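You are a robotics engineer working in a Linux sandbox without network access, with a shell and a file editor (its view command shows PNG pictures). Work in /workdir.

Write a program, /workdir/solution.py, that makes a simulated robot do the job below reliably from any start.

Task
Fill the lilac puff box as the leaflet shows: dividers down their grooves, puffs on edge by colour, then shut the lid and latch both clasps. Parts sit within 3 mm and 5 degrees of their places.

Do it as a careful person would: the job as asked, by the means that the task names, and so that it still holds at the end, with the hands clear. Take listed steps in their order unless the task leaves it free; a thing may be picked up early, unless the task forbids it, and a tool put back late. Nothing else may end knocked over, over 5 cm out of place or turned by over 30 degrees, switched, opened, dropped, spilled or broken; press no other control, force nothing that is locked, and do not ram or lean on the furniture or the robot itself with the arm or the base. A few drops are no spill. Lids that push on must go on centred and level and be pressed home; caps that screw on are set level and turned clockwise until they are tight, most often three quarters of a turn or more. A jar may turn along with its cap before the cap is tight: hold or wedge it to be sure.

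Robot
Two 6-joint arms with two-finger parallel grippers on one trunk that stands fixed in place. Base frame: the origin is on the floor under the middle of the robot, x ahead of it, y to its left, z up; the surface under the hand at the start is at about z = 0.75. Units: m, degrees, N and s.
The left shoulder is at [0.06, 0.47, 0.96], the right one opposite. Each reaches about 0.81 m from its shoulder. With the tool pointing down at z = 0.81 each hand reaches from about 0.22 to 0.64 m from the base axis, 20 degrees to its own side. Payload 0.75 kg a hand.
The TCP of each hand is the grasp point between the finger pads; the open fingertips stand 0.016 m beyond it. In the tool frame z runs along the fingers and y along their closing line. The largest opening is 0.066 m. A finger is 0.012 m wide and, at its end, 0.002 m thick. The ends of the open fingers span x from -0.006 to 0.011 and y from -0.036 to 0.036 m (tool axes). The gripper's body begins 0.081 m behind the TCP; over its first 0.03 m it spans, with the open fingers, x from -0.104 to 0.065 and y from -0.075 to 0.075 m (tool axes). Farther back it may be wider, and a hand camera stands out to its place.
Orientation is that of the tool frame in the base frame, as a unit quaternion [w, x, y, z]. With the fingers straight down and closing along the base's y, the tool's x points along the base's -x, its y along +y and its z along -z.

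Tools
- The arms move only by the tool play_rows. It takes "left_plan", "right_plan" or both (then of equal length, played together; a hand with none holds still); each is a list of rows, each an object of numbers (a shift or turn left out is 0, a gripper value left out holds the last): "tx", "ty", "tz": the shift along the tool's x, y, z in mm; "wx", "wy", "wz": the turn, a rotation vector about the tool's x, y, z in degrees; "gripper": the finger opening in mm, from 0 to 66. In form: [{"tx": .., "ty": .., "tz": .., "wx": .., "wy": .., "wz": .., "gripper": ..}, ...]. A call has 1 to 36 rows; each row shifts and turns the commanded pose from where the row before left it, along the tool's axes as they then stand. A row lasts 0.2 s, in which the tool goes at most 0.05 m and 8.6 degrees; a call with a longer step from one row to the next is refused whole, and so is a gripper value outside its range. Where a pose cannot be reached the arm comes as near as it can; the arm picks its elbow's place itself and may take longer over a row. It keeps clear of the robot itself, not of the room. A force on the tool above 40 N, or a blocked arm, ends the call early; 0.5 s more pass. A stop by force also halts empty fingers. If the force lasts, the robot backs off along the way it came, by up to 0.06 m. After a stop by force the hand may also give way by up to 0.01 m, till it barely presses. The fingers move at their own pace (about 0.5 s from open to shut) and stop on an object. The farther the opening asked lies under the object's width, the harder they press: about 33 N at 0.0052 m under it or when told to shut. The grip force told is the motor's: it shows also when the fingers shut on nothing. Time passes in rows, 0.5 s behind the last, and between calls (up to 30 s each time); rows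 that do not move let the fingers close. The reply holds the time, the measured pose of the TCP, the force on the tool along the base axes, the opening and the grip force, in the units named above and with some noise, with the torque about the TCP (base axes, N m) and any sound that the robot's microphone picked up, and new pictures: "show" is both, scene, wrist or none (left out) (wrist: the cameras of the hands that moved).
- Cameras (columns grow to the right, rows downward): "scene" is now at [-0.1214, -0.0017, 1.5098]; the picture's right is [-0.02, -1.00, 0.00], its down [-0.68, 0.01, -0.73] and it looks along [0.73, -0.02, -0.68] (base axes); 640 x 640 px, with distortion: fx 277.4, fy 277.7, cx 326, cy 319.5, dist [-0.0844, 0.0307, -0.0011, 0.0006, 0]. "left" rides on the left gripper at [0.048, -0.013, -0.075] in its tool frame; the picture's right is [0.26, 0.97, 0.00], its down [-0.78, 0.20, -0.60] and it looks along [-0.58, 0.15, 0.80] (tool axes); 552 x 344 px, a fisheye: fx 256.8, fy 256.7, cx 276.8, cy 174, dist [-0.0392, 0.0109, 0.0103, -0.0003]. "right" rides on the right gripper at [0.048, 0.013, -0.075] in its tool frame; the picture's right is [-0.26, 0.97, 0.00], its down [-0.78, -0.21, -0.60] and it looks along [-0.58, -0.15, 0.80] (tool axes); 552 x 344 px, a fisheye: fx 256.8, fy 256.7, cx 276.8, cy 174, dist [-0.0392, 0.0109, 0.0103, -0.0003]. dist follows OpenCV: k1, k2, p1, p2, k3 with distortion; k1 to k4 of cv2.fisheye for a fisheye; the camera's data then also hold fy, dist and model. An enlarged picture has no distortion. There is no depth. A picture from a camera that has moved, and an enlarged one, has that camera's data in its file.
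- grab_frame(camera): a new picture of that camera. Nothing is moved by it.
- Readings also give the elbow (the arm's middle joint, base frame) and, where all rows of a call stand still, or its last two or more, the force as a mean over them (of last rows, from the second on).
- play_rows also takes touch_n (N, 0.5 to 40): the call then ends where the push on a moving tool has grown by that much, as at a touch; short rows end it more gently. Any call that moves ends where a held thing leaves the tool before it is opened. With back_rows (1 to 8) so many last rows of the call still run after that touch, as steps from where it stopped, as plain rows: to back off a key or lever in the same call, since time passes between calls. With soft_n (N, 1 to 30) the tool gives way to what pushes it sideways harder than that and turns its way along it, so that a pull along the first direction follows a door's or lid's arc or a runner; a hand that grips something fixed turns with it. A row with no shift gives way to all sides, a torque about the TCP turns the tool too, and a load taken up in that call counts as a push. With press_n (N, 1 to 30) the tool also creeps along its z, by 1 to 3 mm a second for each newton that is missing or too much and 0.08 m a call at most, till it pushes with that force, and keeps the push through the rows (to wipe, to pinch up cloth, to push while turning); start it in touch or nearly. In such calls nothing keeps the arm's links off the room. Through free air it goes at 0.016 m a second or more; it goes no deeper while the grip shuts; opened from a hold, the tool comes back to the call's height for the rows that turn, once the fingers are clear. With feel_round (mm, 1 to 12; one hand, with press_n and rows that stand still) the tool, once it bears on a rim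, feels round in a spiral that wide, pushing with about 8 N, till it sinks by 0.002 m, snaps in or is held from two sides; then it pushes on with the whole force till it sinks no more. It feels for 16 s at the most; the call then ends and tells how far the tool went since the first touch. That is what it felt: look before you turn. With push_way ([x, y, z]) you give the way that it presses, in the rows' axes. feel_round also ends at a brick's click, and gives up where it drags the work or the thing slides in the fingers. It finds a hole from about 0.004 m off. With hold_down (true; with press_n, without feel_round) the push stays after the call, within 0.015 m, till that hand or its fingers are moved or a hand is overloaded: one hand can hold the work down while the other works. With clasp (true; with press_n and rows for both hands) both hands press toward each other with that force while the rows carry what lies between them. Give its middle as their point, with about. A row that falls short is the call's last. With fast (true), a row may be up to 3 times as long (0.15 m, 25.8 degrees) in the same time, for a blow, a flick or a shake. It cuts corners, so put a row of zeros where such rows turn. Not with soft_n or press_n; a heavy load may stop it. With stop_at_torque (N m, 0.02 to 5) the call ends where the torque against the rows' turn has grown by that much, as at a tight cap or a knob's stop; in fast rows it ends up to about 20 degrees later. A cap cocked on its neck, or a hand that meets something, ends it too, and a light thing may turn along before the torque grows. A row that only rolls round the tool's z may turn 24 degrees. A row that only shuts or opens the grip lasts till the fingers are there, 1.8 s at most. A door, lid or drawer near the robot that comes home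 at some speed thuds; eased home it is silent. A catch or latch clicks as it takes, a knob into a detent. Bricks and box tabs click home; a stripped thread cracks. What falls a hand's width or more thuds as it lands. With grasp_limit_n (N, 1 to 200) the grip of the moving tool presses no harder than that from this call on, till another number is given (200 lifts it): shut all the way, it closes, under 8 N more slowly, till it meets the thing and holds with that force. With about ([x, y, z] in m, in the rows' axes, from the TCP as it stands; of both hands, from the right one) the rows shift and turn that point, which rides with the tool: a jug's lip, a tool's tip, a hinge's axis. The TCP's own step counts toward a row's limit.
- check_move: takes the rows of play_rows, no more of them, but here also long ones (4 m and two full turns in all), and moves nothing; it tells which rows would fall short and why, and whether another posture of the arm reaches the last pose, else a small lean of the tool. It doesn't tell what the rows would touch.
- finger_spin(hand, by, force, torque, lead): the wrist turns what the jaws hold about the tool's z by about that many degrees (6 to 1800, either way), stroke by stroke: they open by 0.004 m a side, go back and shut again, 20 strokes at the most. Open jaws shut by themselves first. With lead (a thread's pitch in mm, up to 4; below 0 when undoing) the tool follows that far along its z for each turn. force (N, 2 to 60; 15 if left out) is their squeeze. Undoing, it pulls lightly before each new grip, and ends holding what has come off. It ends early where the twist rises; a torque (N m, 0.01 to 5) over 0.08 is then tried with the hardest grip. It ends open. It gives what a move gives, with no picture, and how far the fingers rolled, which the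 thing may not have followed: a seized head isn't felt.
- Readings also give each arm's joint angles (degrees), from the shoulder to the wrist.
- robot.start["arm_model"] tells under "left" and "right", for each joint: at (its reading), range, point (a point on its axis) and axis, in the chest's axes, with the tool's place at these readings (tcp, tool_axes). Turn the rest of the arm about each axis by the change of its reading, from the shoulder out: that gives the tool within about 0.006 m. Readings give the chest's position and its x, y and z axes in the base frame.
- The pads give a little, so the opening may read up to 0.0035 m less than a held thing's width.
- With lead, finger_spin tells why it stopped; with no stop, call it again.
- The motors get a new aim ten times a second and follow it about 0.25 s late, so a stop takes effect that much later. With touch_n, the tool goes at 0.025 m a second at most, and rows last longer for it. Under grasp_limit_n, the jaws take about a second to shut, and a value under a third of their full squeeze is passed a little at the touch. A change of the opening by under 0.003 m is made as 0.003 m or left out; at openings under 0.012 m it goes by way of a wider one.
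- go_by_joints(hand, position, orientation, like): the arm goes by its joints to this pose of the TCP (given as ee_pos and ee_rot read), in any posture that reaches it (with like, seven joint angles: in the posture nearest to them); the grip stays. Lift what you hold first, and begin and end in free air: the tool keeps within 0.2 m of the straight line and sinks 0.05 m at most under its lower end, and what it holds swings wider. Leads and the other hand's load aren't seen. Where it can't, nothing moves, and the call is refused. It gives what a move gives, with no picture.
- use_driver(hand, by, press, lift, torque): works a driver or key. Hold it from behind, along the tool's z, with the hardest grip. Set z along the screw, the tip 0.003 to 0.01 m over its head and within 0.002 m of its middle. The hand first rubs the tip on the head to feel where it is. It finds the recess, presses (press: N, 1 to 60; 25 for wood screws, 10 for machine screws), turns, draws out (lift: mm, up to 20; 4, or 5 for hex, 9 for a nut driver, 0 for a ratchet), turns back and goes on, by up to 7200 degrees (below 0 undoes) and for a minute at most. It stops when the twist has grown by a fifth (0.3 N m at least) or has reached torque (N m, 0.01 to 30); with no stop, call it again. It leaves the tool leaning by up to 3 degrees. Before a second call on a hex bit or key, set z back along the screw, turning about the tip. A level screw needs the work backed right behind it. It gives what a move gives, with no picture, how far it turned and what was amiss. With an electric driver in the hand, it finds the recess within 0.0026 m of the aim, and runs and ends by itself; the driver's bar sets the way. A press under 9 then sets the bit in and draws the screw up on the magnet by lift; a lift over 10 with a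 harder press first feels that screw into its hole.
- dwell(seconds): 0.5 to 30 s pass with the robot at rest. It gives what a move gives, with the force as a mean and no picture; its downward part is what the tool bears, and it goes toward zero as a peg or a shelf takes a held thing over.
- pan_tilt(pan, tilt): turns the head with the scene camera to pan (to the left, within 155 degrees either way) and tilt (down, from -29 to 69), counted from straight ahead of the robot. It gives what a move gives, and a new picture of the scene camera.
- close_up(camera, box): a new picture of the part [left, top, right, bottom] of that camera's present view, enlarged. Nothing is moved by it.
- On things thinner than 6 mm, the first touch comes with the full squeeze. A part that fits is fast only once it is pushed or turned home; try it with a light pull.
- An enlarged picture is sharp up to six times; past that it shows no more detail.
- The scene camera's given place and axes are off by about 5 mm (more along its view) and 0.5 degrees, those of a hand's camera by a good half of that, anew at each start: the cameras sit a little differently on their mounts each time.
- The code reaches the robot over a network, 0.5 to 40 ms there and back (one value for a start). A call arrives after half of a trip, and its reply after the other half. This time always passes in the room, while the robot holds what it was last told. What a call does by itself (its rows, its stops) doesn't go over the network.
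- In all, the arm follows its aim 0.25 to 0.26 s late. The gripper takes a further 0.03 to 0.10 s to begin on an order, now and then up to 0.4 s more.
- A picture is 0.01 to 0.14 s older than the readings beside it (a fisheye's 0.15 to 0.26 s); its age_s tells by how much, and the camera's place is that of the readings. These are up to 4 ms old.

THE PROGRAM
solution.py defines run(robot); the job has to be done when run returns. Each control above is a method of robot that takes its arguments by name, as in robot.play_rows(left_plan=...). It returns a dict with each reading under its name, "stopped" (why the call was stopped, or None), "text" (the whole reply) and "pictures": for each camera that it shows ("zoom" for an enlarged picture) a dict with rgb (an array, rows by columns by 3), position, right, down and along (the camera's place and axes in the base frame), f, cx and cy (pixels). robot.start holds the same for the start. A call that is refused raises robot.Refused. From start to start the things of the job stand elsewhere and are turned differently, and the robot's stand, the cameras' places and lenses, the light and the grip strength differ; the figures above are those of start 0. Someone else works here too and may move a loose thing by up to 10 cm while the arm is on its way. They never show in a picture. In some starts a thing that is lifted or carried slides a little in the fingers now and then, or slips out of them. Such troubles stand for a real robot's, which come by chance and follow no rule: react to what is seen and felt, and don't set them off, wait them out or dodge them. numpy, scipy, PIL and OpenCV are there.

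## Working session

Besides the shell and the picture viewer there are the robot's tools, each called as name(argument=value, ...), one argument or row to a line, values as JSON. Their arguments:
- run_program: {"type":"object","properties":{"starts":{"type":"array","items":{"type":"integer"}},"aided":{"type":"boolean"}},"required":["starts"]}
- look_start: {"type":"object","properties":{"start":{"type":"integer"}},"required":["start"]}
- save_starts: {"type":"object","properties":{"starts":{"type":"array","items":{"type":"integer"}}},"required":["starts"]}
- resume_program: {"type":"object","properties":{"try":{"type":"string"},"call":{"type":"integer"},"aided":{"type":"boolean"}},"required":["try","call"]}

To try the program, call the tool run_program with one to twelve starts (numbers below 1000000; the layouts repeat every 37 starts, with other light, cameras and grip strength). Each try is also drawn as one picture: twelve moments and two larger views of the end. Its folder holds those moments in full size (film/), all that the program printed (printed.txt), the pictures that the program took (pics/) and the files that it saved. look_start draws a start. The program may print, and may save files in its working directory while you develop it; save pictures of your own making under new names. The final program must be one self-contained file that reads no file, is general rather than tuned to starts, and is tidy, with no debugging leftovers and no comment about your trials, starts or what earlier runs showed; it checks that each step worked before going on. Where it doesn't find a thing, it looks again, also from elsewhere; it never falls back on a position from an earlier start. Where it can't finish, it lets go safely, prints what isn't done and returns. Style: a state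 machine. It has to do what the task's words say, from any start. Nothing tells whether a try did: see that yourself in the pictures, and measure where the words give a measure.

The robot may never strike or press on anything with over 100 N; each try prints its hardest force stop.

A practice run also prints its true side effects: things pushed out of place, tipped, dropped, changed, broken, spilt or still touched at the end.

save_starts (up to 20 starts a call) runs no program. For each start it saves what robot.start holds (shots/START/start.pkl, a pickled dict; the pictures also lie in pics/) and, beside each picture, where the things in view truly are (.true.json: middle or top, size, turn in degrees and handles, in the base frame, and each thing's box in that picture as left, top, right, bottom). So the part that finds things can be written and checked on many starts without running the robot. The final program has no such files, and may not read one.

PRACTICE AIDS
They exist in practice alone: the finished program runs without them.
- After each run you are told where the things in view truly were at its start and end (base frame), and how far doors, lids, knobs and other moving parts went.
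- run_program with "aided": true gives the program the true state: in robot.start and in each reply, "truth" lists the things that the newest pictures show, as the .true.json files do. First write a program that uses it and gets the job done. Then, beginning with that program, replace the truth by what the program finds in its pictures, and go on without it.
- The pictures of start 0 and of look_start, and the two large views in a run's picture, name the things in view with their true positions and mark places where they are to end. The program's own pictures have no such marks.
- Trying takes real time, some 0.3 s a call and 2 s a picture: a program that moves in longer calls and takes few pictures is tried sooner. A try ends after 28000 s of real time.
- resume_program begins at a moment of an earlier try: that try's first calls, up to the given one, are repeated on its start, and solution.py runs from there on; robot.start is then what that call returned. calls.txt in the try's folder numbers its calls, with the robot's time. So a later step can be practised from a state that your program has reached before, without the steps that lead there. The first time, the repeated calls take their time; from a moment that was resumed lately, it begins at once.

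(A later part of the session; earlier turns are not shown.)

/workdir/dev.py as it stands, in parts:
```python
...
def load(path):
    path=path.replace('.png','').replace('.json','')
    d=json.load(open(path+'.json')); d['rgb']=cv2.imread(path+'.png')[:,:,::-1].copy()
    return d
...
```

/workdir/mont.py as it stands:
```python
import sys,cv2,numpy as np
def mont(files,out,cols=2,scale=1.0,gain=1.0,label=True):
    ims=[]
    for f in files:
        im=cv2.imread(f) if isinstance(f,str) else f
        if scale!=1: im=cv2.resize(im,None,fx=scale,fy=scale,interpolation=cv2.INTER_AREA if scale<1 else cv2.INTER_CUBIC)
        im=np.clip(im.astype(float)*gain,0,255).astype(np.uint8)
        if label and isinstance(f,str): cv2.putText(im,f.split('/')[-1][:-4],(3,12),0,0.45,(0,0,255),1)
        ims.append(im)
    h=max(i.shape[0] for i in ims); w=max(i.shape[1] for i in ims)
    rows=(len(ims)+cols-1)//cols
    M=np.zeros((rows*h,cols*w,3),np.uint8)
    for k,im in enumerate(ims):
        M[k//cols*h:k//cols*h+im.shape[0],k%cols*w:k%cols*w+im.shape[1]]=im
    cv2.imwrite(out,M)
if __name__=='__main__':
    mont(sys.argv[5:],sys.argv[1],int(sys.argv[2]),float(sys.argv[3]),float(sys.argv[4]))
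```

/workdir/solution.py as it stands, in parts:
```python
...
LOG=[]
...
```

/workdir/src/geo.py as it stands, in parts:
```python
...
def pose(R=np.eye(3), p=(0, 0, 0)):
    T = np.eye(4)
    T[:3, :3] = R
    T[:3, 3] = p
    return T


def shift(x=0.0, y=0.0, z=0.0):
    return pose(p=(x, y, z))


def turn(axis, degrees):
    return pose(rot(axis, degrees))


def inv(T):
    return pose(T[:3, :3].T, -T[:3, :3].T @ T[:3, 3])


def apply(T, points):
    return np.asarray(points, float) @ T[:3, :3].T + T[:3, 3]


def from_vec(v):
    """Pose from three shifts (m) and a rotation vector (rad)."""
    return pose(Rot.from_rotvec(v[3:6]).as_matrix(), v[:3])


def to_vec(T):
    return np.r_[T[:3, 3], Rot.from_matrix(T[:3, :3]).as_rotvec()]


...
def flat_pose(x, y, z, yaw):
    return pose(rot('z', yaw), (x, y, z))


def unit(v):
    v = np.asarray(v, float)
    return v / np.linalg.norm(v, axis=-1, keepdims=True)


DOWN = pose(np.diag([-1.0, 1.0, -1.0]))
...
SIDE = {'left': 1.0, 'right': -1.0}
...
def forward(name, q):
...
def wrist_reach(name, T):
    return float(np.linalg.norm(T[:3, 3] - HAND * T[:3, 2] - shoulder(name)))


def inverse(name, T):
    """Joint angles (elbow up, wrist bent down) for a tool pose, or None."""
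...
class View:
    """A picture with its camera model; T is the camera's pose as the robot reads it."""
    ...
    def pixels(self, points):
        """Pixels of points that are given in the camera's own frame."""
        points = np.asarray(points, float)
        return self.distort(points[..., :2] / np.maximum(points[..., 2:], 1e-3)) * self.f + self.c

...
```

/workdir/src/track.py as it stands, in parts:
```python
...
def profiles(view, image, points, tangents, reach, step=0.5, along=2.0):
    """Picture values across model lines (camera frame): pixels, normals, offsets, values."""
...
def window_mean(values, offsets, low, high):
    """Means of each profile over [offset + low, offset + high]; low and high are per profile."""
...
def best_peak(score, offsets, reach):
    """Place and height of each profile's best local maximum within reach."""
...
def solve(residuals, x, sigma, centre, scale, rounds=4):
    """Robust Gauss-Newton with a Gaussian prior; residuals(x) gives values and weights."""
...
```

View /workdir/v/a.png

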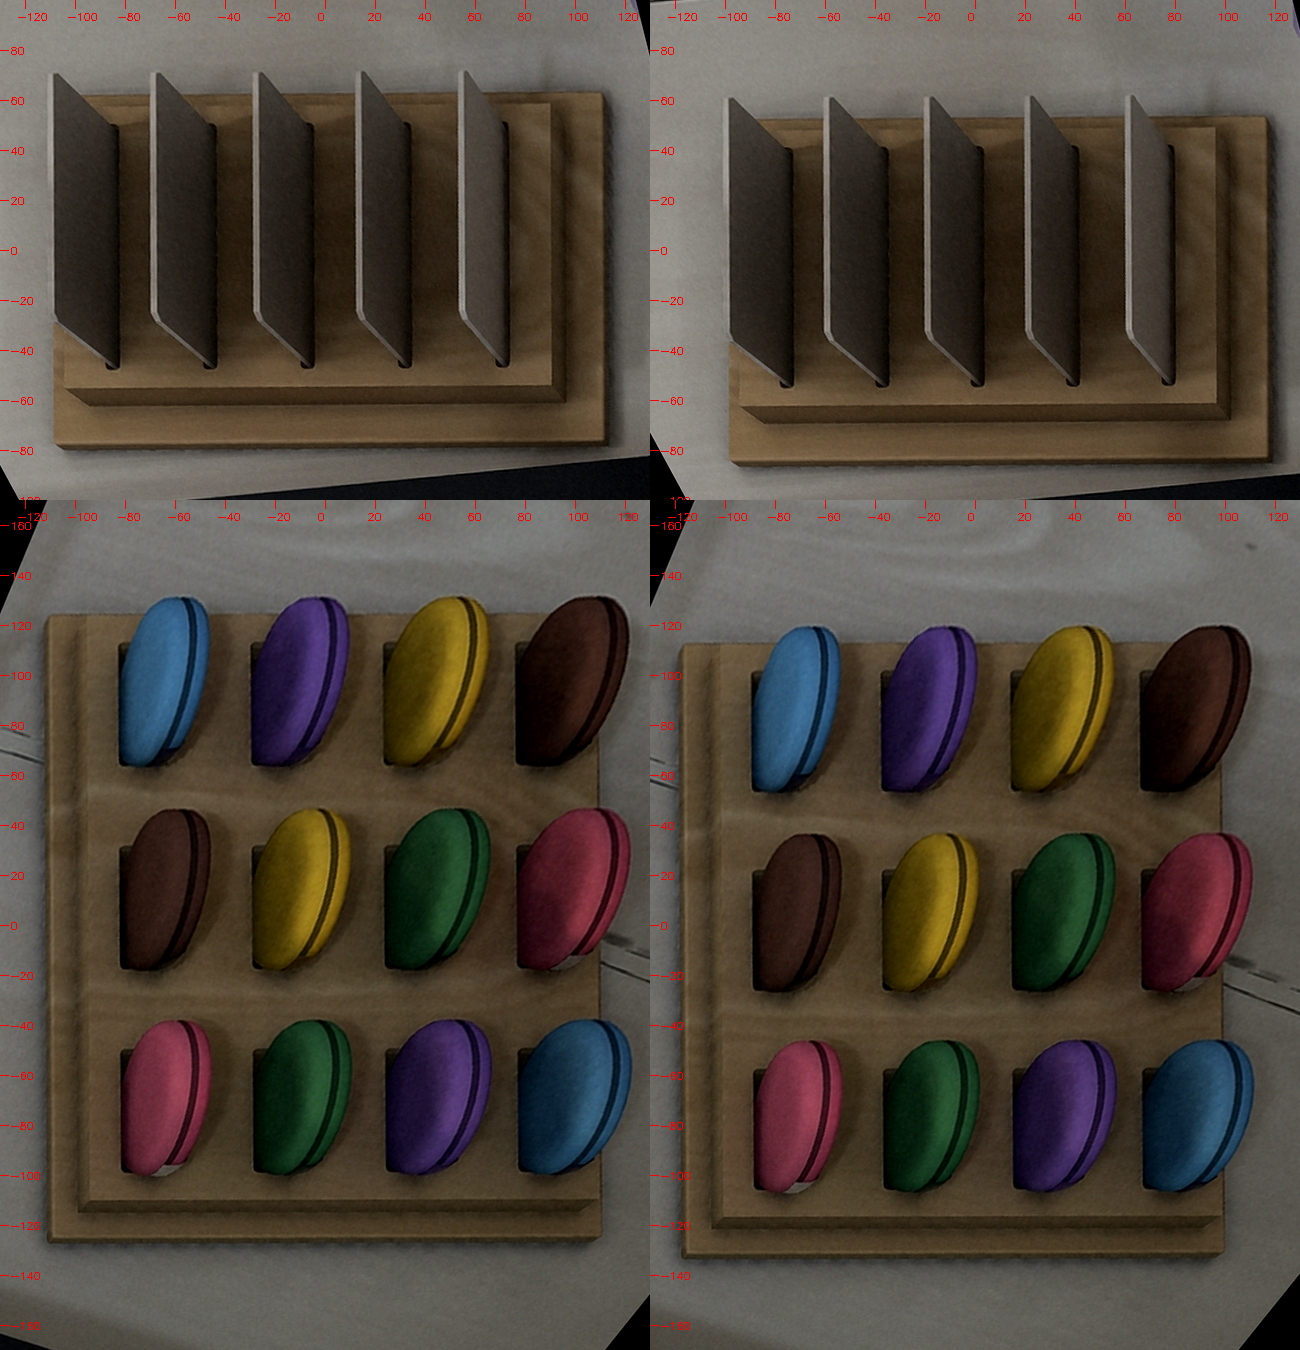

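```bash
cd /workdir
cat >> src/track.py <<'EOF'


def wood(view):
    rgb = cv2.GaussianBlur(view.rgb.astype(np.float32), (0, 0), 0.7)
    out = np.log((rgb[..., 0] + 4) / (rgb[..., 2] + 4))
    out[robot_mask(rgb)] = np.nan
    return out


def robot_mask(rgb):
    top = rgb.max(2)
    dark = (top < 0.42 * np.percentile(top, 85)) & (top - rgb.min(2) < 0.2 * top + 6)
    dark = cv2.morphologyEx(dark.astype(np.uint8), cv2.MORPH_OPEN, np.ones((5, 5), np.uint8))
    return cv2.dilate(dark, np.ones((5, 5), np.uint8)) > 0


def brightness(view):
    return np.log(cv2.GaussianBlur(view.rgb.astype(np.float32), (0, 0), 0.7).mean(2) + 4)


def darkness(view):
    grey = cv2.GaussianBlur(view.rgb.astype(np.float32), (0, 0), 0.7).max(2)
    return -grey / np.percentile(grey, 85)


def find_ridges(view, image, points, tangents, widths, reach, faint):
    w = np.clip(widths * view.f[0] / np.maximum(points[:, 2], 0.02), 1.5, 40)
    side = np.maximum(w / 2, 1.5)
    uv, n, offsets, values = profiles(view, image, points, tangents, np.ceil(reach + w.max() + 3))
    middle = window_mean(values, offsets, -w / 2, w / 2)
    before = window_mean(values, offsets, -w / 2 - side, -w / 2)
    after = window_mean(values, offsets, w / 2, w / 2 + side)
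    score = np.sqrt(np.clip(middle - before, 0, None) * np.clip(middle - after, 0, None))
    place, height = best_peak(score, offsets, reach)
    seen = np.isfinite(score[:, len(offsets) // 2])
    return uv + place[:, None] * n, n, (height > faint) * np.clip(height / (5 * faint), 0, 1), seen


def find_steps(view, image, points, tangents, inward, reach, faint):
    """Edges where the picture's value rises toward the inward side."""
    uv, n, offsets, values = profiles(view, image, points, tangents, np.ceil(reach + 5))
    sign = np.sign(np.sum((view.pixels(points + 1e-4 * inward) - uv) * n, 1))[:, None]
    w = np.full(len(points), 2.0)
    score = sign * (window_mean(values, offsets, 0 * w, w) - window_mean(values, offsets, -w, 0 * w))
    place, height = best_peak(score, offsets, reach)
    seen = np.isfinite(score[:, len(offsets) // 2])
    return uv + place[:, None] * n, n, (height > faint) * np.clip(height / (3 * faint), 0, 1), seen
EOF
cat > fitfinger.py <<'EOF'
from dev import *
exec(open('src/geo.py').read());exec(open('src/track.py').read())
from scipy.optimize import least_squares
from mont import mont
def mount(n):
    s=SIDE[n];z=unit([-0.58,0.15*s,0.80]);x=unit([0.26*s,0.97,0]);x=unit(x-z*(x@z))
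    return pose(np.column_stack([x,np.cross(z,x),z]),[0.048,-0.013*s,-0.075])
G=dict(u=0.,z=16.,x2=-5.5,a2=-0.33,x3=5.5,a3=0.3,b3=0.47,u3=1.5,b2=0.)
def model(g,w):
    o=[]
    for s in(-1,1):
        y=w/2*1000+g['u'];h=np.linspace(3,25,10)[:,None]
        p=np.array([[x,s*y,g['z']] for x in np.linspace(-3.5,3.5,6)]);o.append(np.hstack([p,np.tile([1,0,0,0,s,0],(6,1))]))
        d=np.array([g['a2'],s*g['b2'],-1]);o.append(np.hstack([[g['x2'],s*y,g['z']]+h*d,np.tile([*d,0,s,0],(10,1))]))
        d=np.array([g['a3'],s*g['b3'],-1]);o.append(np.hstack([[g['x3'],s*(y+g['u3']),g['z']]+h*d,np.tile([*d,-1,0,0],(10,1))]))
    o=np.vstack(o);o[:,:3]/=1000;return o
D=[]
for i in range(37):
    d=pickle.load(open(f'shots/{i}/start.pkl','rb'))
    for n in SIDE:
        v=View(d['pictures'][n]);q=d[n+'_ee_rot'];T=pose(Rot.from_quat([*q[1:],q[0]]).as_matrix(),d[n+'_ee_pos'])
        D.append([v,darkness(v),inv(T)@v.T,d[n+'_gripper_width'],n,np.zeros(6)])
for n in SIDE:
    a=np.array([to_vec(inv(mount(n))@d[2]) for d in D if d[4]==n]);print(n,a.mean(0),a.std(0))
    M=mount(n)@from_vec(a.mean(0));print(M)
    for d in D:
        if d[4]==n:d[2]=M
sig=np.r_[[0.003]*3,[0.005]*3]
free=['x2','a2','x3','a3','b3','z']
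for reach in (14,8,4,2,2):
    ms=[]
    for d in D:
        v,img,M,w,n,x=d;m=model(G,w);T=inv(M@from_vec(x))
        uv,nn,wt,_=find_steps(v,img,apply(T,m[:,:3]),m[:,3:6]@T[:3,:3].T,m[:,6:]@T[:3,:3].T,reach,0.08);ms.append((uv,nn,wt))
    for rep in range(6):
        # joint update by elimination of the per-picture unknowns
        A=0;b=0;keep=[]
        for d,(uv,nn,wt) in zip(D,ms):
            v,img,M,w,n,x=d
            def r(p):
                g=dict(G);g.update({k:G[k]+p[6+i]*(1000 if k[0] in 'xzu' else 10) for i,k in enumerate(free)})
                return np.sum((v.pixels(apply(inv(M@from_vec(x+p[:6])),model(g,w)[:,:3]))-uv)*nn,1)
            r0=r(np.zeros(6+len(free)));J=np.column_stack([(r(1e-6*e)-r0)/1e-6 for e in np.eye(6+len(free))])
            W=wt/0.3**2/(1+(r0/max(0.5,reach/2))**2)**2
            H=J.T@(J*W[:,None]);gr=J.T@(W*r0);H[:6,:6]+=np.diag(1/sig**2);gr[:6]+=x/sig**2
            Hi=np.linalg.inv(H[:6,:6]);A=A+H[6:,6:]-H[6:,:6]@Hi@H[:6,6:];b=b+gr[6:]-H[6:,:6]@Hi@gr[:6];keep.append((Hi,H,gr,r0,wt))
        dg=-np.linalg.solve(A+np.eye(len(free))*1e4,b)*(reach<14)
        for d,(Hi,H,gr,r0,wt) in zip(D,keep): d[5]=d[5]-Hi@(gr[:6]+H[:6,6:]@dg)
        for i,k in enumerate(free): G[k]+=dg[i]*(1000 if k[0] in 'xzu' else 10)
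    print(reach,np.median(np.concatenate([abs(k[3][k[4]>0]) for k in keep])),{k:round(float(x),3) for k,x in G.items()})
for n in SIDE:
    a=np.array([(d[2]@from_vec(d[5]))[:3,3]-d[2][:3,3] for d in D if d[4]==n])*1000;print(n,a.mean(0),a.std(0),np.degrees(np.std([d[5][3:] for d in D if d[4]==n],0)))
print(np.round([np.mean((k[4]>0)&(abs(k[3])<0.6)) for k in keep],1))
o=[]
for d in D[:4]:
    v,img,M,w,n,x=d;im=cv2.resize(v.rgb[60:260,100:450,::-1],None,fx=2,fy=2)
    for p in v.pixels(apply(inv(M@from_vec(x)),model(G,w)[:,:3])): cv2.circle(im,(int((p[0]-99.75)*2),int((p[1]-59.75)*2)),1,(0,0,255),-1)
    o.append(im)
mont(o[:2],'v/a.png',2)
EOF
time python3 fitfinger.py
```

```text
left [ 0.0004 -0.0008  0.0004  0.0035  0.0036  0.002 ] [0.0007 0.0005 0.0004 0.001  0.0012 0.0011]
[[ 0.2564 -0.7757 -0.5767  0.0485]
 [ 0.9666  0.2059  0.1529 -0.0128]
 [ 0.0001 -0.5966  0.8025 -0.0741]
 [ 0.      0.      0.      1.    ]]
right [-0.0004 -0.0005  0.0005  0.0035 -0.0032 -0.002 ] [0.0003 0.0003 0.0002 0.001  0.001  0.001 ]
[[-0.2561 -0.7757 -0.5768  0.0482]
 [ 0.9666 -0.2058 -0.1525  0.0127]
 [-0.0005 -0.5966  0.8025 -0.0743]
 [ 0.      0.      0.      1.    ]]
14 1.6917045079738755 {'u': 0.0, 'z': 16.0, 'x2': -5.5, 'a2': -0.33, 'x3': 5.5, 'a3': 0.3, 'b3': 0.47, 'u3': 1.5, 'b2': 0.0}
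8 0.17211833378547803 {'u': 0.0, 'z': 17.474, 'x2': -0.653, 'a2': -0.116, 'x3': 8.228, 'a3': 0.302, 'b3': 0.017, 'u3': 1.5, 'b2': 0.0}
4 0.1493702069901906 {'u': 0.0, 'z': 17.095, 'x2': -1.956, 'a2': -0.166, 'x3': 7.954, 'a3': 0.293, 'b3': 0.109, 'u3': 1.5, 'b2': 0.0}
2 0.12491880601885536 {'u': 0.0, 'z': 17.185, 'x2': -1.333, 'a2': -0.171, 'x3': 8.575, 'a3': 0.284, 'b3': 0.155, 'u3': 1.5, 'b2': 0.0}
2 0.1328372169807113 {'u': 0.0, 'z': 17.156, 'x2': -1.417, 'a2': -0.171, 'x3': 8.503, 'a3': 0.278, 'b3': 0.173, 'u3': 1.5, 'b2': 0.0}
left [-0.36    2.3298  0.2227] [1.6133 1.3685 2.5882] [0.2162 0.1679 0.1611]
right [ 0.3981 -1.5232 -0.2227] [2.2575 1.615  2.9771] [0.2894 0.1806 0.1956]
[0.9 0.9 0.9 0.9 0.8 0.8 0.9 0.9 0.9 0.9 0.9 0.9 0.9 0.8 0.9 0.8 0.9 0.9 0.9 0.9 0.8 0.7 0.9 0.9 0.9 0.6 0.9 0.9 0.9 0.8 0.8 0.9 0.9 0.9 0.9 0.9 0.8 0.9 0.9 0.9 0.8 0.9 0.9 0.9 0.8 0.8 0.8 0.8 0.9
 0.9 0.9 0.9 0.8 0.9 0.8 0.9 0.8 0.8 0.9 0.9 0.8 0.9 0.9 0.9 0.9 0.8 0.8 0.9 0.8 0.8 0.8 0.9 0.9 0.8]
real	0m5.326s
user	0m5.154s
sys	0m0.295s
```

View /workdir/v/a.png

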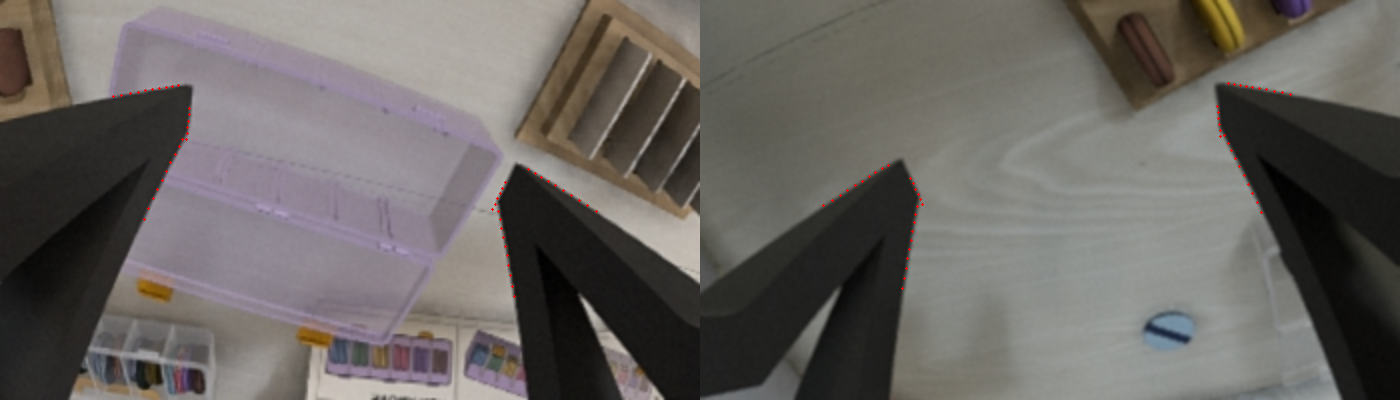

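```bash
cd /workdir; cat > src/arm.py <<'EOF'

# ---------------------------------------------------------------- one arm

class Trouble(Exception):
    """A step did not work out; the text says what was seen."""


def quaternion_pose(position, q):
    return pose(Rot.from_quat([q[1], q[2], q[3], q[0]]).as_matrix(), position)


def nominal_mount(name):
    s = SIDE[name]
    along = unit([-0.5768, 0.1527 * s, 0.8025])
    right = unit([0.2562 * s, 0.9666, 0.0])
    right = unit(right - along * (right @ along))
    return pose(np.column_stack([right, np.cross(along, right), along]), [0.0483, -0.0128 * s, -0.0742])


def jacobian(name, q):
    T = forward(name, q)
    columns = []
    for e in np.eye(6):
        moved = forward(name, q + 1e-6 * e)
        spin = moved[:3, :3] @ T[:3, :3].T
        columns.append(np.r_[moved[:3, 3] - T[:3, 3], spin[2, 1], spin[0, 2], spin[1, 0]] / 1e-6)
    return np.column_stack(columns)


class Arm:
    """Keeps the commanded joints, the friction lag and the camera calibration of one arm."""

    def __init__(self, robot, name):
        self.robot, self.name = robot, name
        self.mount = nominal_mount(name)
        self.offset = np.zeros(6)
        self.lag_up = np.radians([0.35, 0.45, 0.35, 0.1, 0.1, 0.3])
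        self.lag_down = -np.radians([0.35, 0.9, 0.5, 0.1, 0.1, 0.3])
        self.read(robot.start)
        self.command = self.q.copy()

    def read(self, reply):
        n = self.name
        self.reply = reply
        self.width = reply[n + '_gripper_width']
        self.force = np.array(reply.get(n + '_mean force', reply[n + '_force']), float)
        q = np.radians(np.array(reply[n + '_joint angles'], float)[[0, 1, 3, 4, 5, 6]])
        q[[0, 3, 5]] *= -SIDE[n]
        J = jacobian(n, q)[:3]
        miss = np.array(reply[n + '_ee_pos']) - forward(n, q)[:3, 3]
        self.q = q + J.T @ np.linalg.solve(J @ J.T + 0.01 * np.eye(3), miss)

    @property
    def tool(self):
        """Where the tool truly is, as far as the pictures have shown."""
        return forward(self.name, self.q + self.offset)

    def joints_for(self, T):
        q = inverse(self.name, T)
        if q is None or wrist_reach(self.name, T) > 0.602:
            raise Trouble('the %s arm cannot reach %s' % (self.name, T[:3, 3].round(3)))
        return q - self.offset

    def rows_to(self, joints, step, spin=6.0):
        """Rows that lead the command through the given joint angles."""
        rows, q0 = [], self.command
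        for q1 in joints:
            n = 1
            while True:
                path = [forward(self.name, q0 + (q1 - q0) * k / n) for k in range(n + 1)]
                moves = np.array([to_vec(inv(a) @ b) for a, b in zip(path, path[1:])])
                excess = max(np.linalg.norm(moves[:, :3], axis=1).max() / step,
                             np.degrees(np.linalg.norm(moves[:, 3:], axis=1).max()) / spin)
                if excess <= 1:
                    break
                n = max(n + 1, int(n * excess))
            for move in moves:
                values = np.r_[1000 * move[:3], np.degrees(move[3:])]
                rows.append(dict(zip(('tx', 'ty', 'tz', 'wx', 'wy', 'wz'), map(float, values))))
            q0 = q1
        return rows

    def play(self, joints, step=0.03, spin=6.0, rest=0, **options):
        rows = self.rows_to(joints, step, spin) + [{'tx': 0.0}] * rest
        for k in range(0, len(rows), 36):
            reply = self.robot.play_rows(**{self.name + '_plan': rows[k:k + 36]}, **options)
            self.read(reply)
            if reply['stopped']:
                self.command = self.q.copy()
                return reply['stopped']
        self.command = joints[-1].copy()
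        return None

    def with_lag(self, goal, start):
        """The command that leaves each joint at its goal in spite of friction."""
        share = np.clip((goal - start) / np.radians(0.06), -1, 1)
        return goal + (self.lag_up + self.lag_down) / 2 + share * (self.lag_up - self.lag_down) / 2

    def learn_lag(self, before, goal):
        lag, moved = self.command - self.q, self.q - before
        asked = goal - before
        up = (asked > np.radians(0.06)) & (moved > -np.radians(0.03))
        down = (asked < -np.radians(0.06)) & (moved < np.radians(0.03))
        self.lag_up = np.where(up, self.lag_up + 0.7 * (lag - self.lag_up), self.lag_up)
        self.lag_down = np.where(down, self.lag_down + 0.7 * (lag - self.lag_down), self.lag_down)
EOF
cat > src/x1.py <<'EOF'

import pickle
np.set_printoptions(precision=2,suppress=True,linewidth=200)
def run(robot):
    L=Arm(robot,'left');R=Arm(robot,'right')
    R.play([R.joints_for(shift(0.3,-0.45,1.0)@DOWN)])
    B=flat_pose(0.3865,0.049,0.75,-5)
    L.play([L.joints_for(B@shift(-0.08,0.1,0.2)@DOWN)])
    for a in (L,R):
      for w in (66,45,25,8):
        a.read(robot.play_rows(**{a.name+'_plan':[{'gripper':float(w)},{},{}]}));print(a.name,a.width)
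        robot.close_up(camera=a.name,box=[160,134,392,146])
    rng=np.random.default_rng(0);LOG=[]
    for a,s in ((L,1),(R,-1)):
      a.play([a.joints_for(B@shift(-0.02,0.12*s,0.16)@DOWN)])
      for k in range(8):
        T=B@shift(*(np.array([0,0.09*s-0.04*(s<0),0.15])+rng.uniform(-1,1,3)*([0.02,0.02,0.02] if k%2==0 else 0)))@turn('y',-10)@DOWN if k%2==0 else shift(*rng.uniform(-.002,.002,3))@T
        g=a.joints_for(T)
        for it in range(6):
            q0=a.q.copy();a.play([a.with_lag(g,q0)],step=0.01);a.learn_lag(q0,g)
            print(a.name[0],k,it,'err',(a.tool[:3,3]-T[:3,3])*1000,'dq',np.degrees(a.q-g),'lag',np.degrees(a.command-a.q))
            LOG.append((a.name,k,it,g,a.command.copy(),a.q.copy(),a.force,a.reply[a.name+'_ft_torque']))
      a.play([a.joints_for(shift(0.3,0.45*s,1.0)@DOWN)])
    pickle.dump(LOG,open('log.pkl','wb'))
EOF
cat src/geo.py src/arm.py src/x1.py > solution.py
```

```text
(no output)
```

run_program(
  starts=[0],
)

```text
start 0: the program ran to its end; ended at 107 s after 118 calls; force stops 0; side effects: none; picture: runs/007_start0/film.png
truly, at the start (base frame, m): lilac puff box middle [0.388, 0.049, 0.779], turned -95.0 degrees; divider middle [0.305, 0.407, 0.785], turned -95.0 degrees; divider middle [0.302, 0.369, 0.785], turned -95.0 degrees; divider middle [0.299, 0.331, 0.785], turned -95.0 degrees; divider middle [0.295, 0.293, 0.785], turned -95.0 degrees; divider middle [0.292, 0.255, 0.785], turned -95.0 degrees; brown cushion puff middle [0.38, -0.189, 0.785], turned 18.0 degrees; brown cushion puff middle [0.504, -0.313, 0.785], turned 18.0 degrees; purple cushion puff middle [0.336, -0.312, 0.785], turned 18.0 degrees; purple cushion puff middle [0.473, -0.214, 0.785], turned 18.0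 degrees; pink cushion puff middle [0.428, -0.338, 0.785], turned 18.0 degrees; pink cushion puff middle [0.304, -0.213, 0.785], turned 18.0 degrees; yellow cushion puff middle [0.396, -0.238, 0.785], turned 18.0 degrees; yellow cushion puff middle [0.488, -0.264, 0.785], turned 18.0 degrees; green cushion puff middle [0.32, -0.263, 0.785], turned 18.0 degrees; green cushion puff middle [0.412, -0.288, 0.785], turned 18.0 degrees
truly, at the end (base frame, m): lilac puff box middle [0.388, 0.049, 0.779], turned -95.0 degrees; divider middle [0.305, 0.407, 0.785], turned -95.0 degrees; divider middle [0.302, 0.369, 0.785], turned -95.0 degrees; divider middle [0.299, 0.331, 0.785], turned -95.0 degrees; divider middle [0.295, 0.293, 0.785], turned -95.0 degrees; divider middle [0.292, 0.255, 0.785], turned -95.0 degrees; brown cushion puff middle [0.38, -0.189, 0.785], turned 18.0 degrees; brown cushion puff middle [0.504, -0.313, 0.785], turned 18.0 degrees; purple cushion puff middle [0.336, -0.312, 0.785], turned 18.0 degrees; purple cushion puff middle [0.473, -0.214, 0.785], turned 18.0 degrees; pink cushion puff middle [0.428, -0.338, 0.785], turned 18.0 degrees; pink cushion puff middle [0.304, -0.213, 0.785], turned 18.0 degrees; yellow cushion puff middle [0.396, -0.238, 0.785], turned 18.0 degrees; yellow cushion puff middle [0.488, -0.264, 0.785], turned 18.0 degrees; green cushion puff middle [0.32, -0.263, 0.785], turned 18.0 degrees; green cushion puff middle [0.412, -0.288, 0.785], turned 18.0 degrees
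.82 -0.28 -0.4 ]
r 4 2 err [ 0.54 -0.37 -0.05] dq [-0.11 -0.06  0.11  0.08 -0.15 -0.02] lag [-0.39 -0.    0.01  0.37 -0.21 -0.12]
r 4 3 err [ 1.22 -0.01 -0.06] dq [-0.07  0.11 -0.17 -0.11 -0.   -0.02] lag [ 0.1  -0.13 -0.05  0.5  -0.38 -0.12]
r 4 4 err [ 0.14 -0.08 -0.15] dq [ 0.02  0.13 -0.2  -0.1   0.24  0.08] lag [ 0.05 -1.51  0.9   0.98 -0.59 -0.22]
r 4 5 err [-0.56  0.13 -1.17] dq [ 0.02  0.08  0.07  0.09 -0.06  0.08] lag [-0.31 -1.56  0.63  0.85 -0.24 -0.49]
r 5 0 err [0.3  0.06 1.04] dq [-0.02 -0.15  0.07 -0.02 -0.13 -0.02] lag [ 0.03 -1.38  0.41  0.49 -0.13 -0.16]
r 5 1 err [ 0.52  0.14 -0.25] dq [-0.05 -0.02  0.08  0.01 -0.24 -0.02] lag [-0.06 -0.01 -0.19  0.74 -0.15 -0.16]
r 5 2 err [ 0.21 -0.18  0.06] dq [-0.03  0.01 -0.03  0.01  0.04 -0.02] lag [ 0.04 -0.54 -0.13  0.64 -0.43 -0.16]
r 5 3 err [ 0.47  0.43 -0.64] dq [-0.02 -0.    0.14 -0.02 -0.38 -0.02] lag [-0.03 -0.82  0.3   0.66  0.09 -0.16]
r 5 4 err [ 0.07 -0.26 -0.63] dq [-0.05  0.03  0.07  0.07 -0.06 -0.02] lag [-0.06 -0.72 -0.21  0.68 -0.35 -0.16]
r 5 5 err [ 0.18 -0.04 -0.35] dq [-0.05 -0.01  0.08  0.07 -0.14 -0.02] lag [ 0.06 -1.01 -0.27  0.41 -0.23 -0.16]
r 6 0 err [-0.36 -0.79  0.41] dq [ 0.01 -0.25  0.35 -0.11 -0.2   0.26] lag [-0.44 -1.18  0.29  0.54 -0.06 -0.73]
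r 6 1 err [-0.15 -0.3   0.43] dq [-0.03 -0.31  0.46  0.01 -0.51  0.06] lag [-0.22  0.3  -0.71  0.87  0.14 -0.71]
r 6 2 err [ 0.04 -0.31  0.34] dq [-0.04 -0.29  0.45  0.01 -0.52 -0.04] lag [-0.04  0.28 -0.7   0.65  0.16 -0.66]
r 6 3 err [ 0.25 -0.36  0.12] dq [-0.02 -0.23  0.4  -0.12 -0.47 -0.04] lag [ 0.    0.43 -0.96  0.79  0.47 -0.13]
r 6 4 err [ 0.33  0.3  -0.47] dq [ 0.    0.2  -0.25 -0.01  0.18 -0.04] lag [-0.11  0.16 -0.59  0.89  0.15 -0.13]
r 6 5 err [-0.17 -0.29 -0.09] dq [ 0.01  0.05 -0.07 -0.02  0.19  0.06] lag [-0.2  -1.3   0.47  0.76 -0.31 -0.23]
r 7 0 err [-0.21 -0.03 -0.64] dq [ 0.02 -0.01  0.15 -0.01 -0.17  0.11] lag [-0.45 -1.27 -0.17  0.83 -0.08 -0.78]
r 7 1 err [ 0.26 -0.35 -0.33] dq [-0.01 -0.01  0.1  -0.12 -0.11 -0.09] lag [-0.25 -0.4  -0.77  0.84  0.31 -0.66]
r 7 2 err [ 0.76 -0.21  1.66] dq [-0.06 -0.04 -0.27 -0.04  0.33  0.11] lag [-0.1  -0.35 -0.47  0.92 -0.05 -0.14]
r 7 3 err [-0.54 -0.54 -1.84] dq [-0.03 -0.02  0.41  0.08 -0.39 -0.29] lag [ 0.08 -0.06  0.04  0.75  0.26 -0.4 ]
r 7 4 err [ 0.47 -0.92  0.45] dq [-0.05 -0.06  0.02 -0.13  0.13  0.01] lag [-0.02 -0.16 -0.56  0.64 -0.08 -0.12]
r 7 5 err [-0.13 -0.92 -0.26] dq [-0.03  0.02  0.   -0.03  0.22  0.11] lag [ 0.08  0.16 -0.29  0.94 -0.08 -0.45]
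```

```bash
cd /workdir && ls && wc -l src/*.py *.py && cat src/geo.py
```

```text
dev.py
fitbox.py
fitfinger.py
mont.py
pics
reach.py
runs
shots
solution.py
src
start0
v
  105 src/arm.py
   49 src/dev_arm.py
  156 src/geo.py
   15 src/kin_test.py
  124 src/track.py
   24 src/x1.py
   30 dev.py
   73 fitbox.py
   59 fitfinger.py
   17 mont.py
   20 reach.py
  285 solution.py
  957 total
import numpy as np
import cv2
from scipy.spatial.transform import Rotation as Rot

# ---------------------------------------------------------------- rigid motions

def rot(axis, degrees):
    return Rot.from_euler(axis, degrees, degrees=True).as_matrix()


def pose(R=np.eye(3), p=(0, 0, 0)):
    T = np.eye(4)
    T[:3, :3] = R
    T[:3, 3] = p
    return T


def shift(x=0.0, y=0.0, z=0.0):
    return pose(p=(x, y, z))


def turn(axis, degrees):
    return pose(rot(axis, degrees))


def inv(T):
    return pose(T[:3, :3].T, -T[:3, :3].T @ T[:3, 3])


def apply(T, points):
    return np.asarray(points, float) @ T[:3, :3].T + T[:3, 3]


def from_vec(v):
    """Pose from three shifts (m) and a rotation vector (rad)."""
    return pose(Rot.from_rotvec(v[3:6]).as_matrix(), v[:3])


def to_vec(T):
    return np.r_[T[:3, 3], Rot.from_matrix(T[:3, :3]).as_rotvec()]


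def yaw_of(T):
    return float(np.degrees(np.arctan2(-T[0, 1], T[1, 1])))


def flat_pose(x, y, z, yaw):
    return pose(rot('z', yaw), (x, y, z))


def unit(v):
    v = np.asarray(v, float)
    return v / np.linalg.norm(v, axis=-1, keepdims=True)


DOWN = pose(np.diag([-1.0, 1.0, -1.0]))

# ---------------------------------------------------------------- arm kinematics

SIDE = {'left': 1.0, 'right': -1.0}
UPPER_ARM = (0.05955, 0.3)
FOREARM = 0.3
HAND = 0.1998
JOINT_LOW = np.radians([-175, -104, 2, -175, -105, -175])
JOINT_HIGH = np.radians([175, 70, 178, 175, 126, 175])


def shoulder(name):
    return np.array([0.06, 0.47 * SIDE[name], 0.96])


def forward(name, q):
    c, s = np.cos(q), np.sin(q)
    rz = lambda i: np.array([[c[i], -s[i], 0], [s[i], c[i], 0], [0, 0, 1]])
    ry = lambda i: np.array([[c[i], 0, s[i]], [0, 1, 0], [-s[i], 0, c[i]]])
    upper = rz(0) @ ry(1)
    fore = upper @ ry(2)
    tool = fore @ rz(3) @ ry(4) @ rz(5)
    p = shoulder(name) + upper @ [UPPER_ARM[0], 0, UPPER_ARM[1]] + FOREARM * fore[:, 2] + HAND * tool[:, 2]
    return pose(tool, p)


def wrist_reach(name, T):
    return float(np.linalg.norm(T[:3, 3] - HAND * T[:3, 2] - shoulder(name)))


def inverse(name, T):
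    """Joint angles (elbow up, wrist bent down) for a tool pose, or None."""
    w = T[:3, 3] - HAND * T[:3, 2] - shoulder(name)
    upper, bend = np.hypot(*UPPER_ARM), np.arctan2(*UPPER_ARM)
    r, d = np.hypot(w[0], w[1]), np.linalg.norm(w)
    c = (d * d - upper ** 2 - FOREARM ** 2) / (2 * upper * FOREARM)
    if abs(c) > 1:
        return None
    elbow = np.arccos(c)
    q = np.zeros(6)
    q[0] = np.arctan2(w[1], w[0])
    q[1] = np.arctan2(r, w[2]) - np.arctan2(FOREARM * np.sin(elbow), upper + FOREARM * c) - bend
    q[2] = elbow + bend
    M = (rot('z', np.degrees(q[0])) @ rot('y', np.degrees(q[1] + q[2]))).T @ T[:3, :3]
    q[3] = np.arctan2(M[1, 2], M[0, 2])
    q[4] = np.arccos(np.clip(M[2, 2], -1, 1))
    q[5] = np.arctan2(M[2, 1], -M[2, 0])
    return q if np.all(q > JOINT_LOW) and np.all(q < JOINT_HIGH) else None

# ---------------------------------------------------------------- pictures

class View:
    """A picture with its camera model; T is the camera's pose as the robot reads it."""

    def __init__(self, picture):
        self.rgb = picture['rgb']
        self.h, self.w = self.rgb.shape[:2]
        axes = np.column_stack([picture[k] for k in ('right', 'down', 'along')])
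        u, _, vt = np.linalg.svd(axes)
        self.T = pose(u @ vt, picture['position'])
        self.f = np.array([picture['f'], picture.get('fy', picture['f'])], float)
        self.c = np.array([picture['cx'], picture['cy']], float)
        self.model = picture.get('model')
        self.dist = np.array(picture.get('dist', ()), float)

    def distort(self, xy):
        r2 = np.sum(xy * xy, -1, keepdims=True)
        k = self.dist
        if self.model == 'fisheye':
            r = np.sqrt(r2) + 1e-12
            t = np.arctan(r)
            return xy / r * t * (1 + t * t * (k[0] + t * t * (k[1] + t * t * (k[2] + t * t * k[3]))))
        if self.model and len(k):
            x, y = xy[..., :1], xy[..., 1:]
            skew = np.concatenate([2 * k[2] * x * y + k[3] * (r2 + 2 * x * x),
                                   k[2] * (r2 + 2 * y * y) + 2 * k[3] * x * y], -1)
            return xy * (1 + r2 * (k[0] + r2 * (k[1] + r2 * k[4]))) + skew
        return xy

    def pixels(self, points):
        """Pixels of points that are given in the camera's own frame."""
        points = np.asarray(points, float)
        return self.distort(points[..., :2] / np.maximum(points[..., 2:], 1e-3)) * self.f + self.c

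    def project(self, points):
        return self.pixels(apply(inv(self.T), points))

    def rays(self, uv):
        """Directions of pixels in the camera's own frame."""
        want = (np.asarray(uv, float) - self.c) / self.f
        xy = want.copy()
        if self.model:
            for _ in range(30):
                gain = 1 + np.sum(xy * xy, -1, keepdims=True) if self.model == 'fisheye' else 1
                xy = xy + (want - self.distort(xy)) * np.sqrt(gain)
        return np.concatenate([xy, np.ones_like(xy[..., :1])], -1)

    def on_plane(self, uv, z):
        d = self.rays(uv) @ self.T[:3, :3].T
        return self.T[:3, 3] + d * (z - self.T[2, 3]) / d[..., 2:]
```

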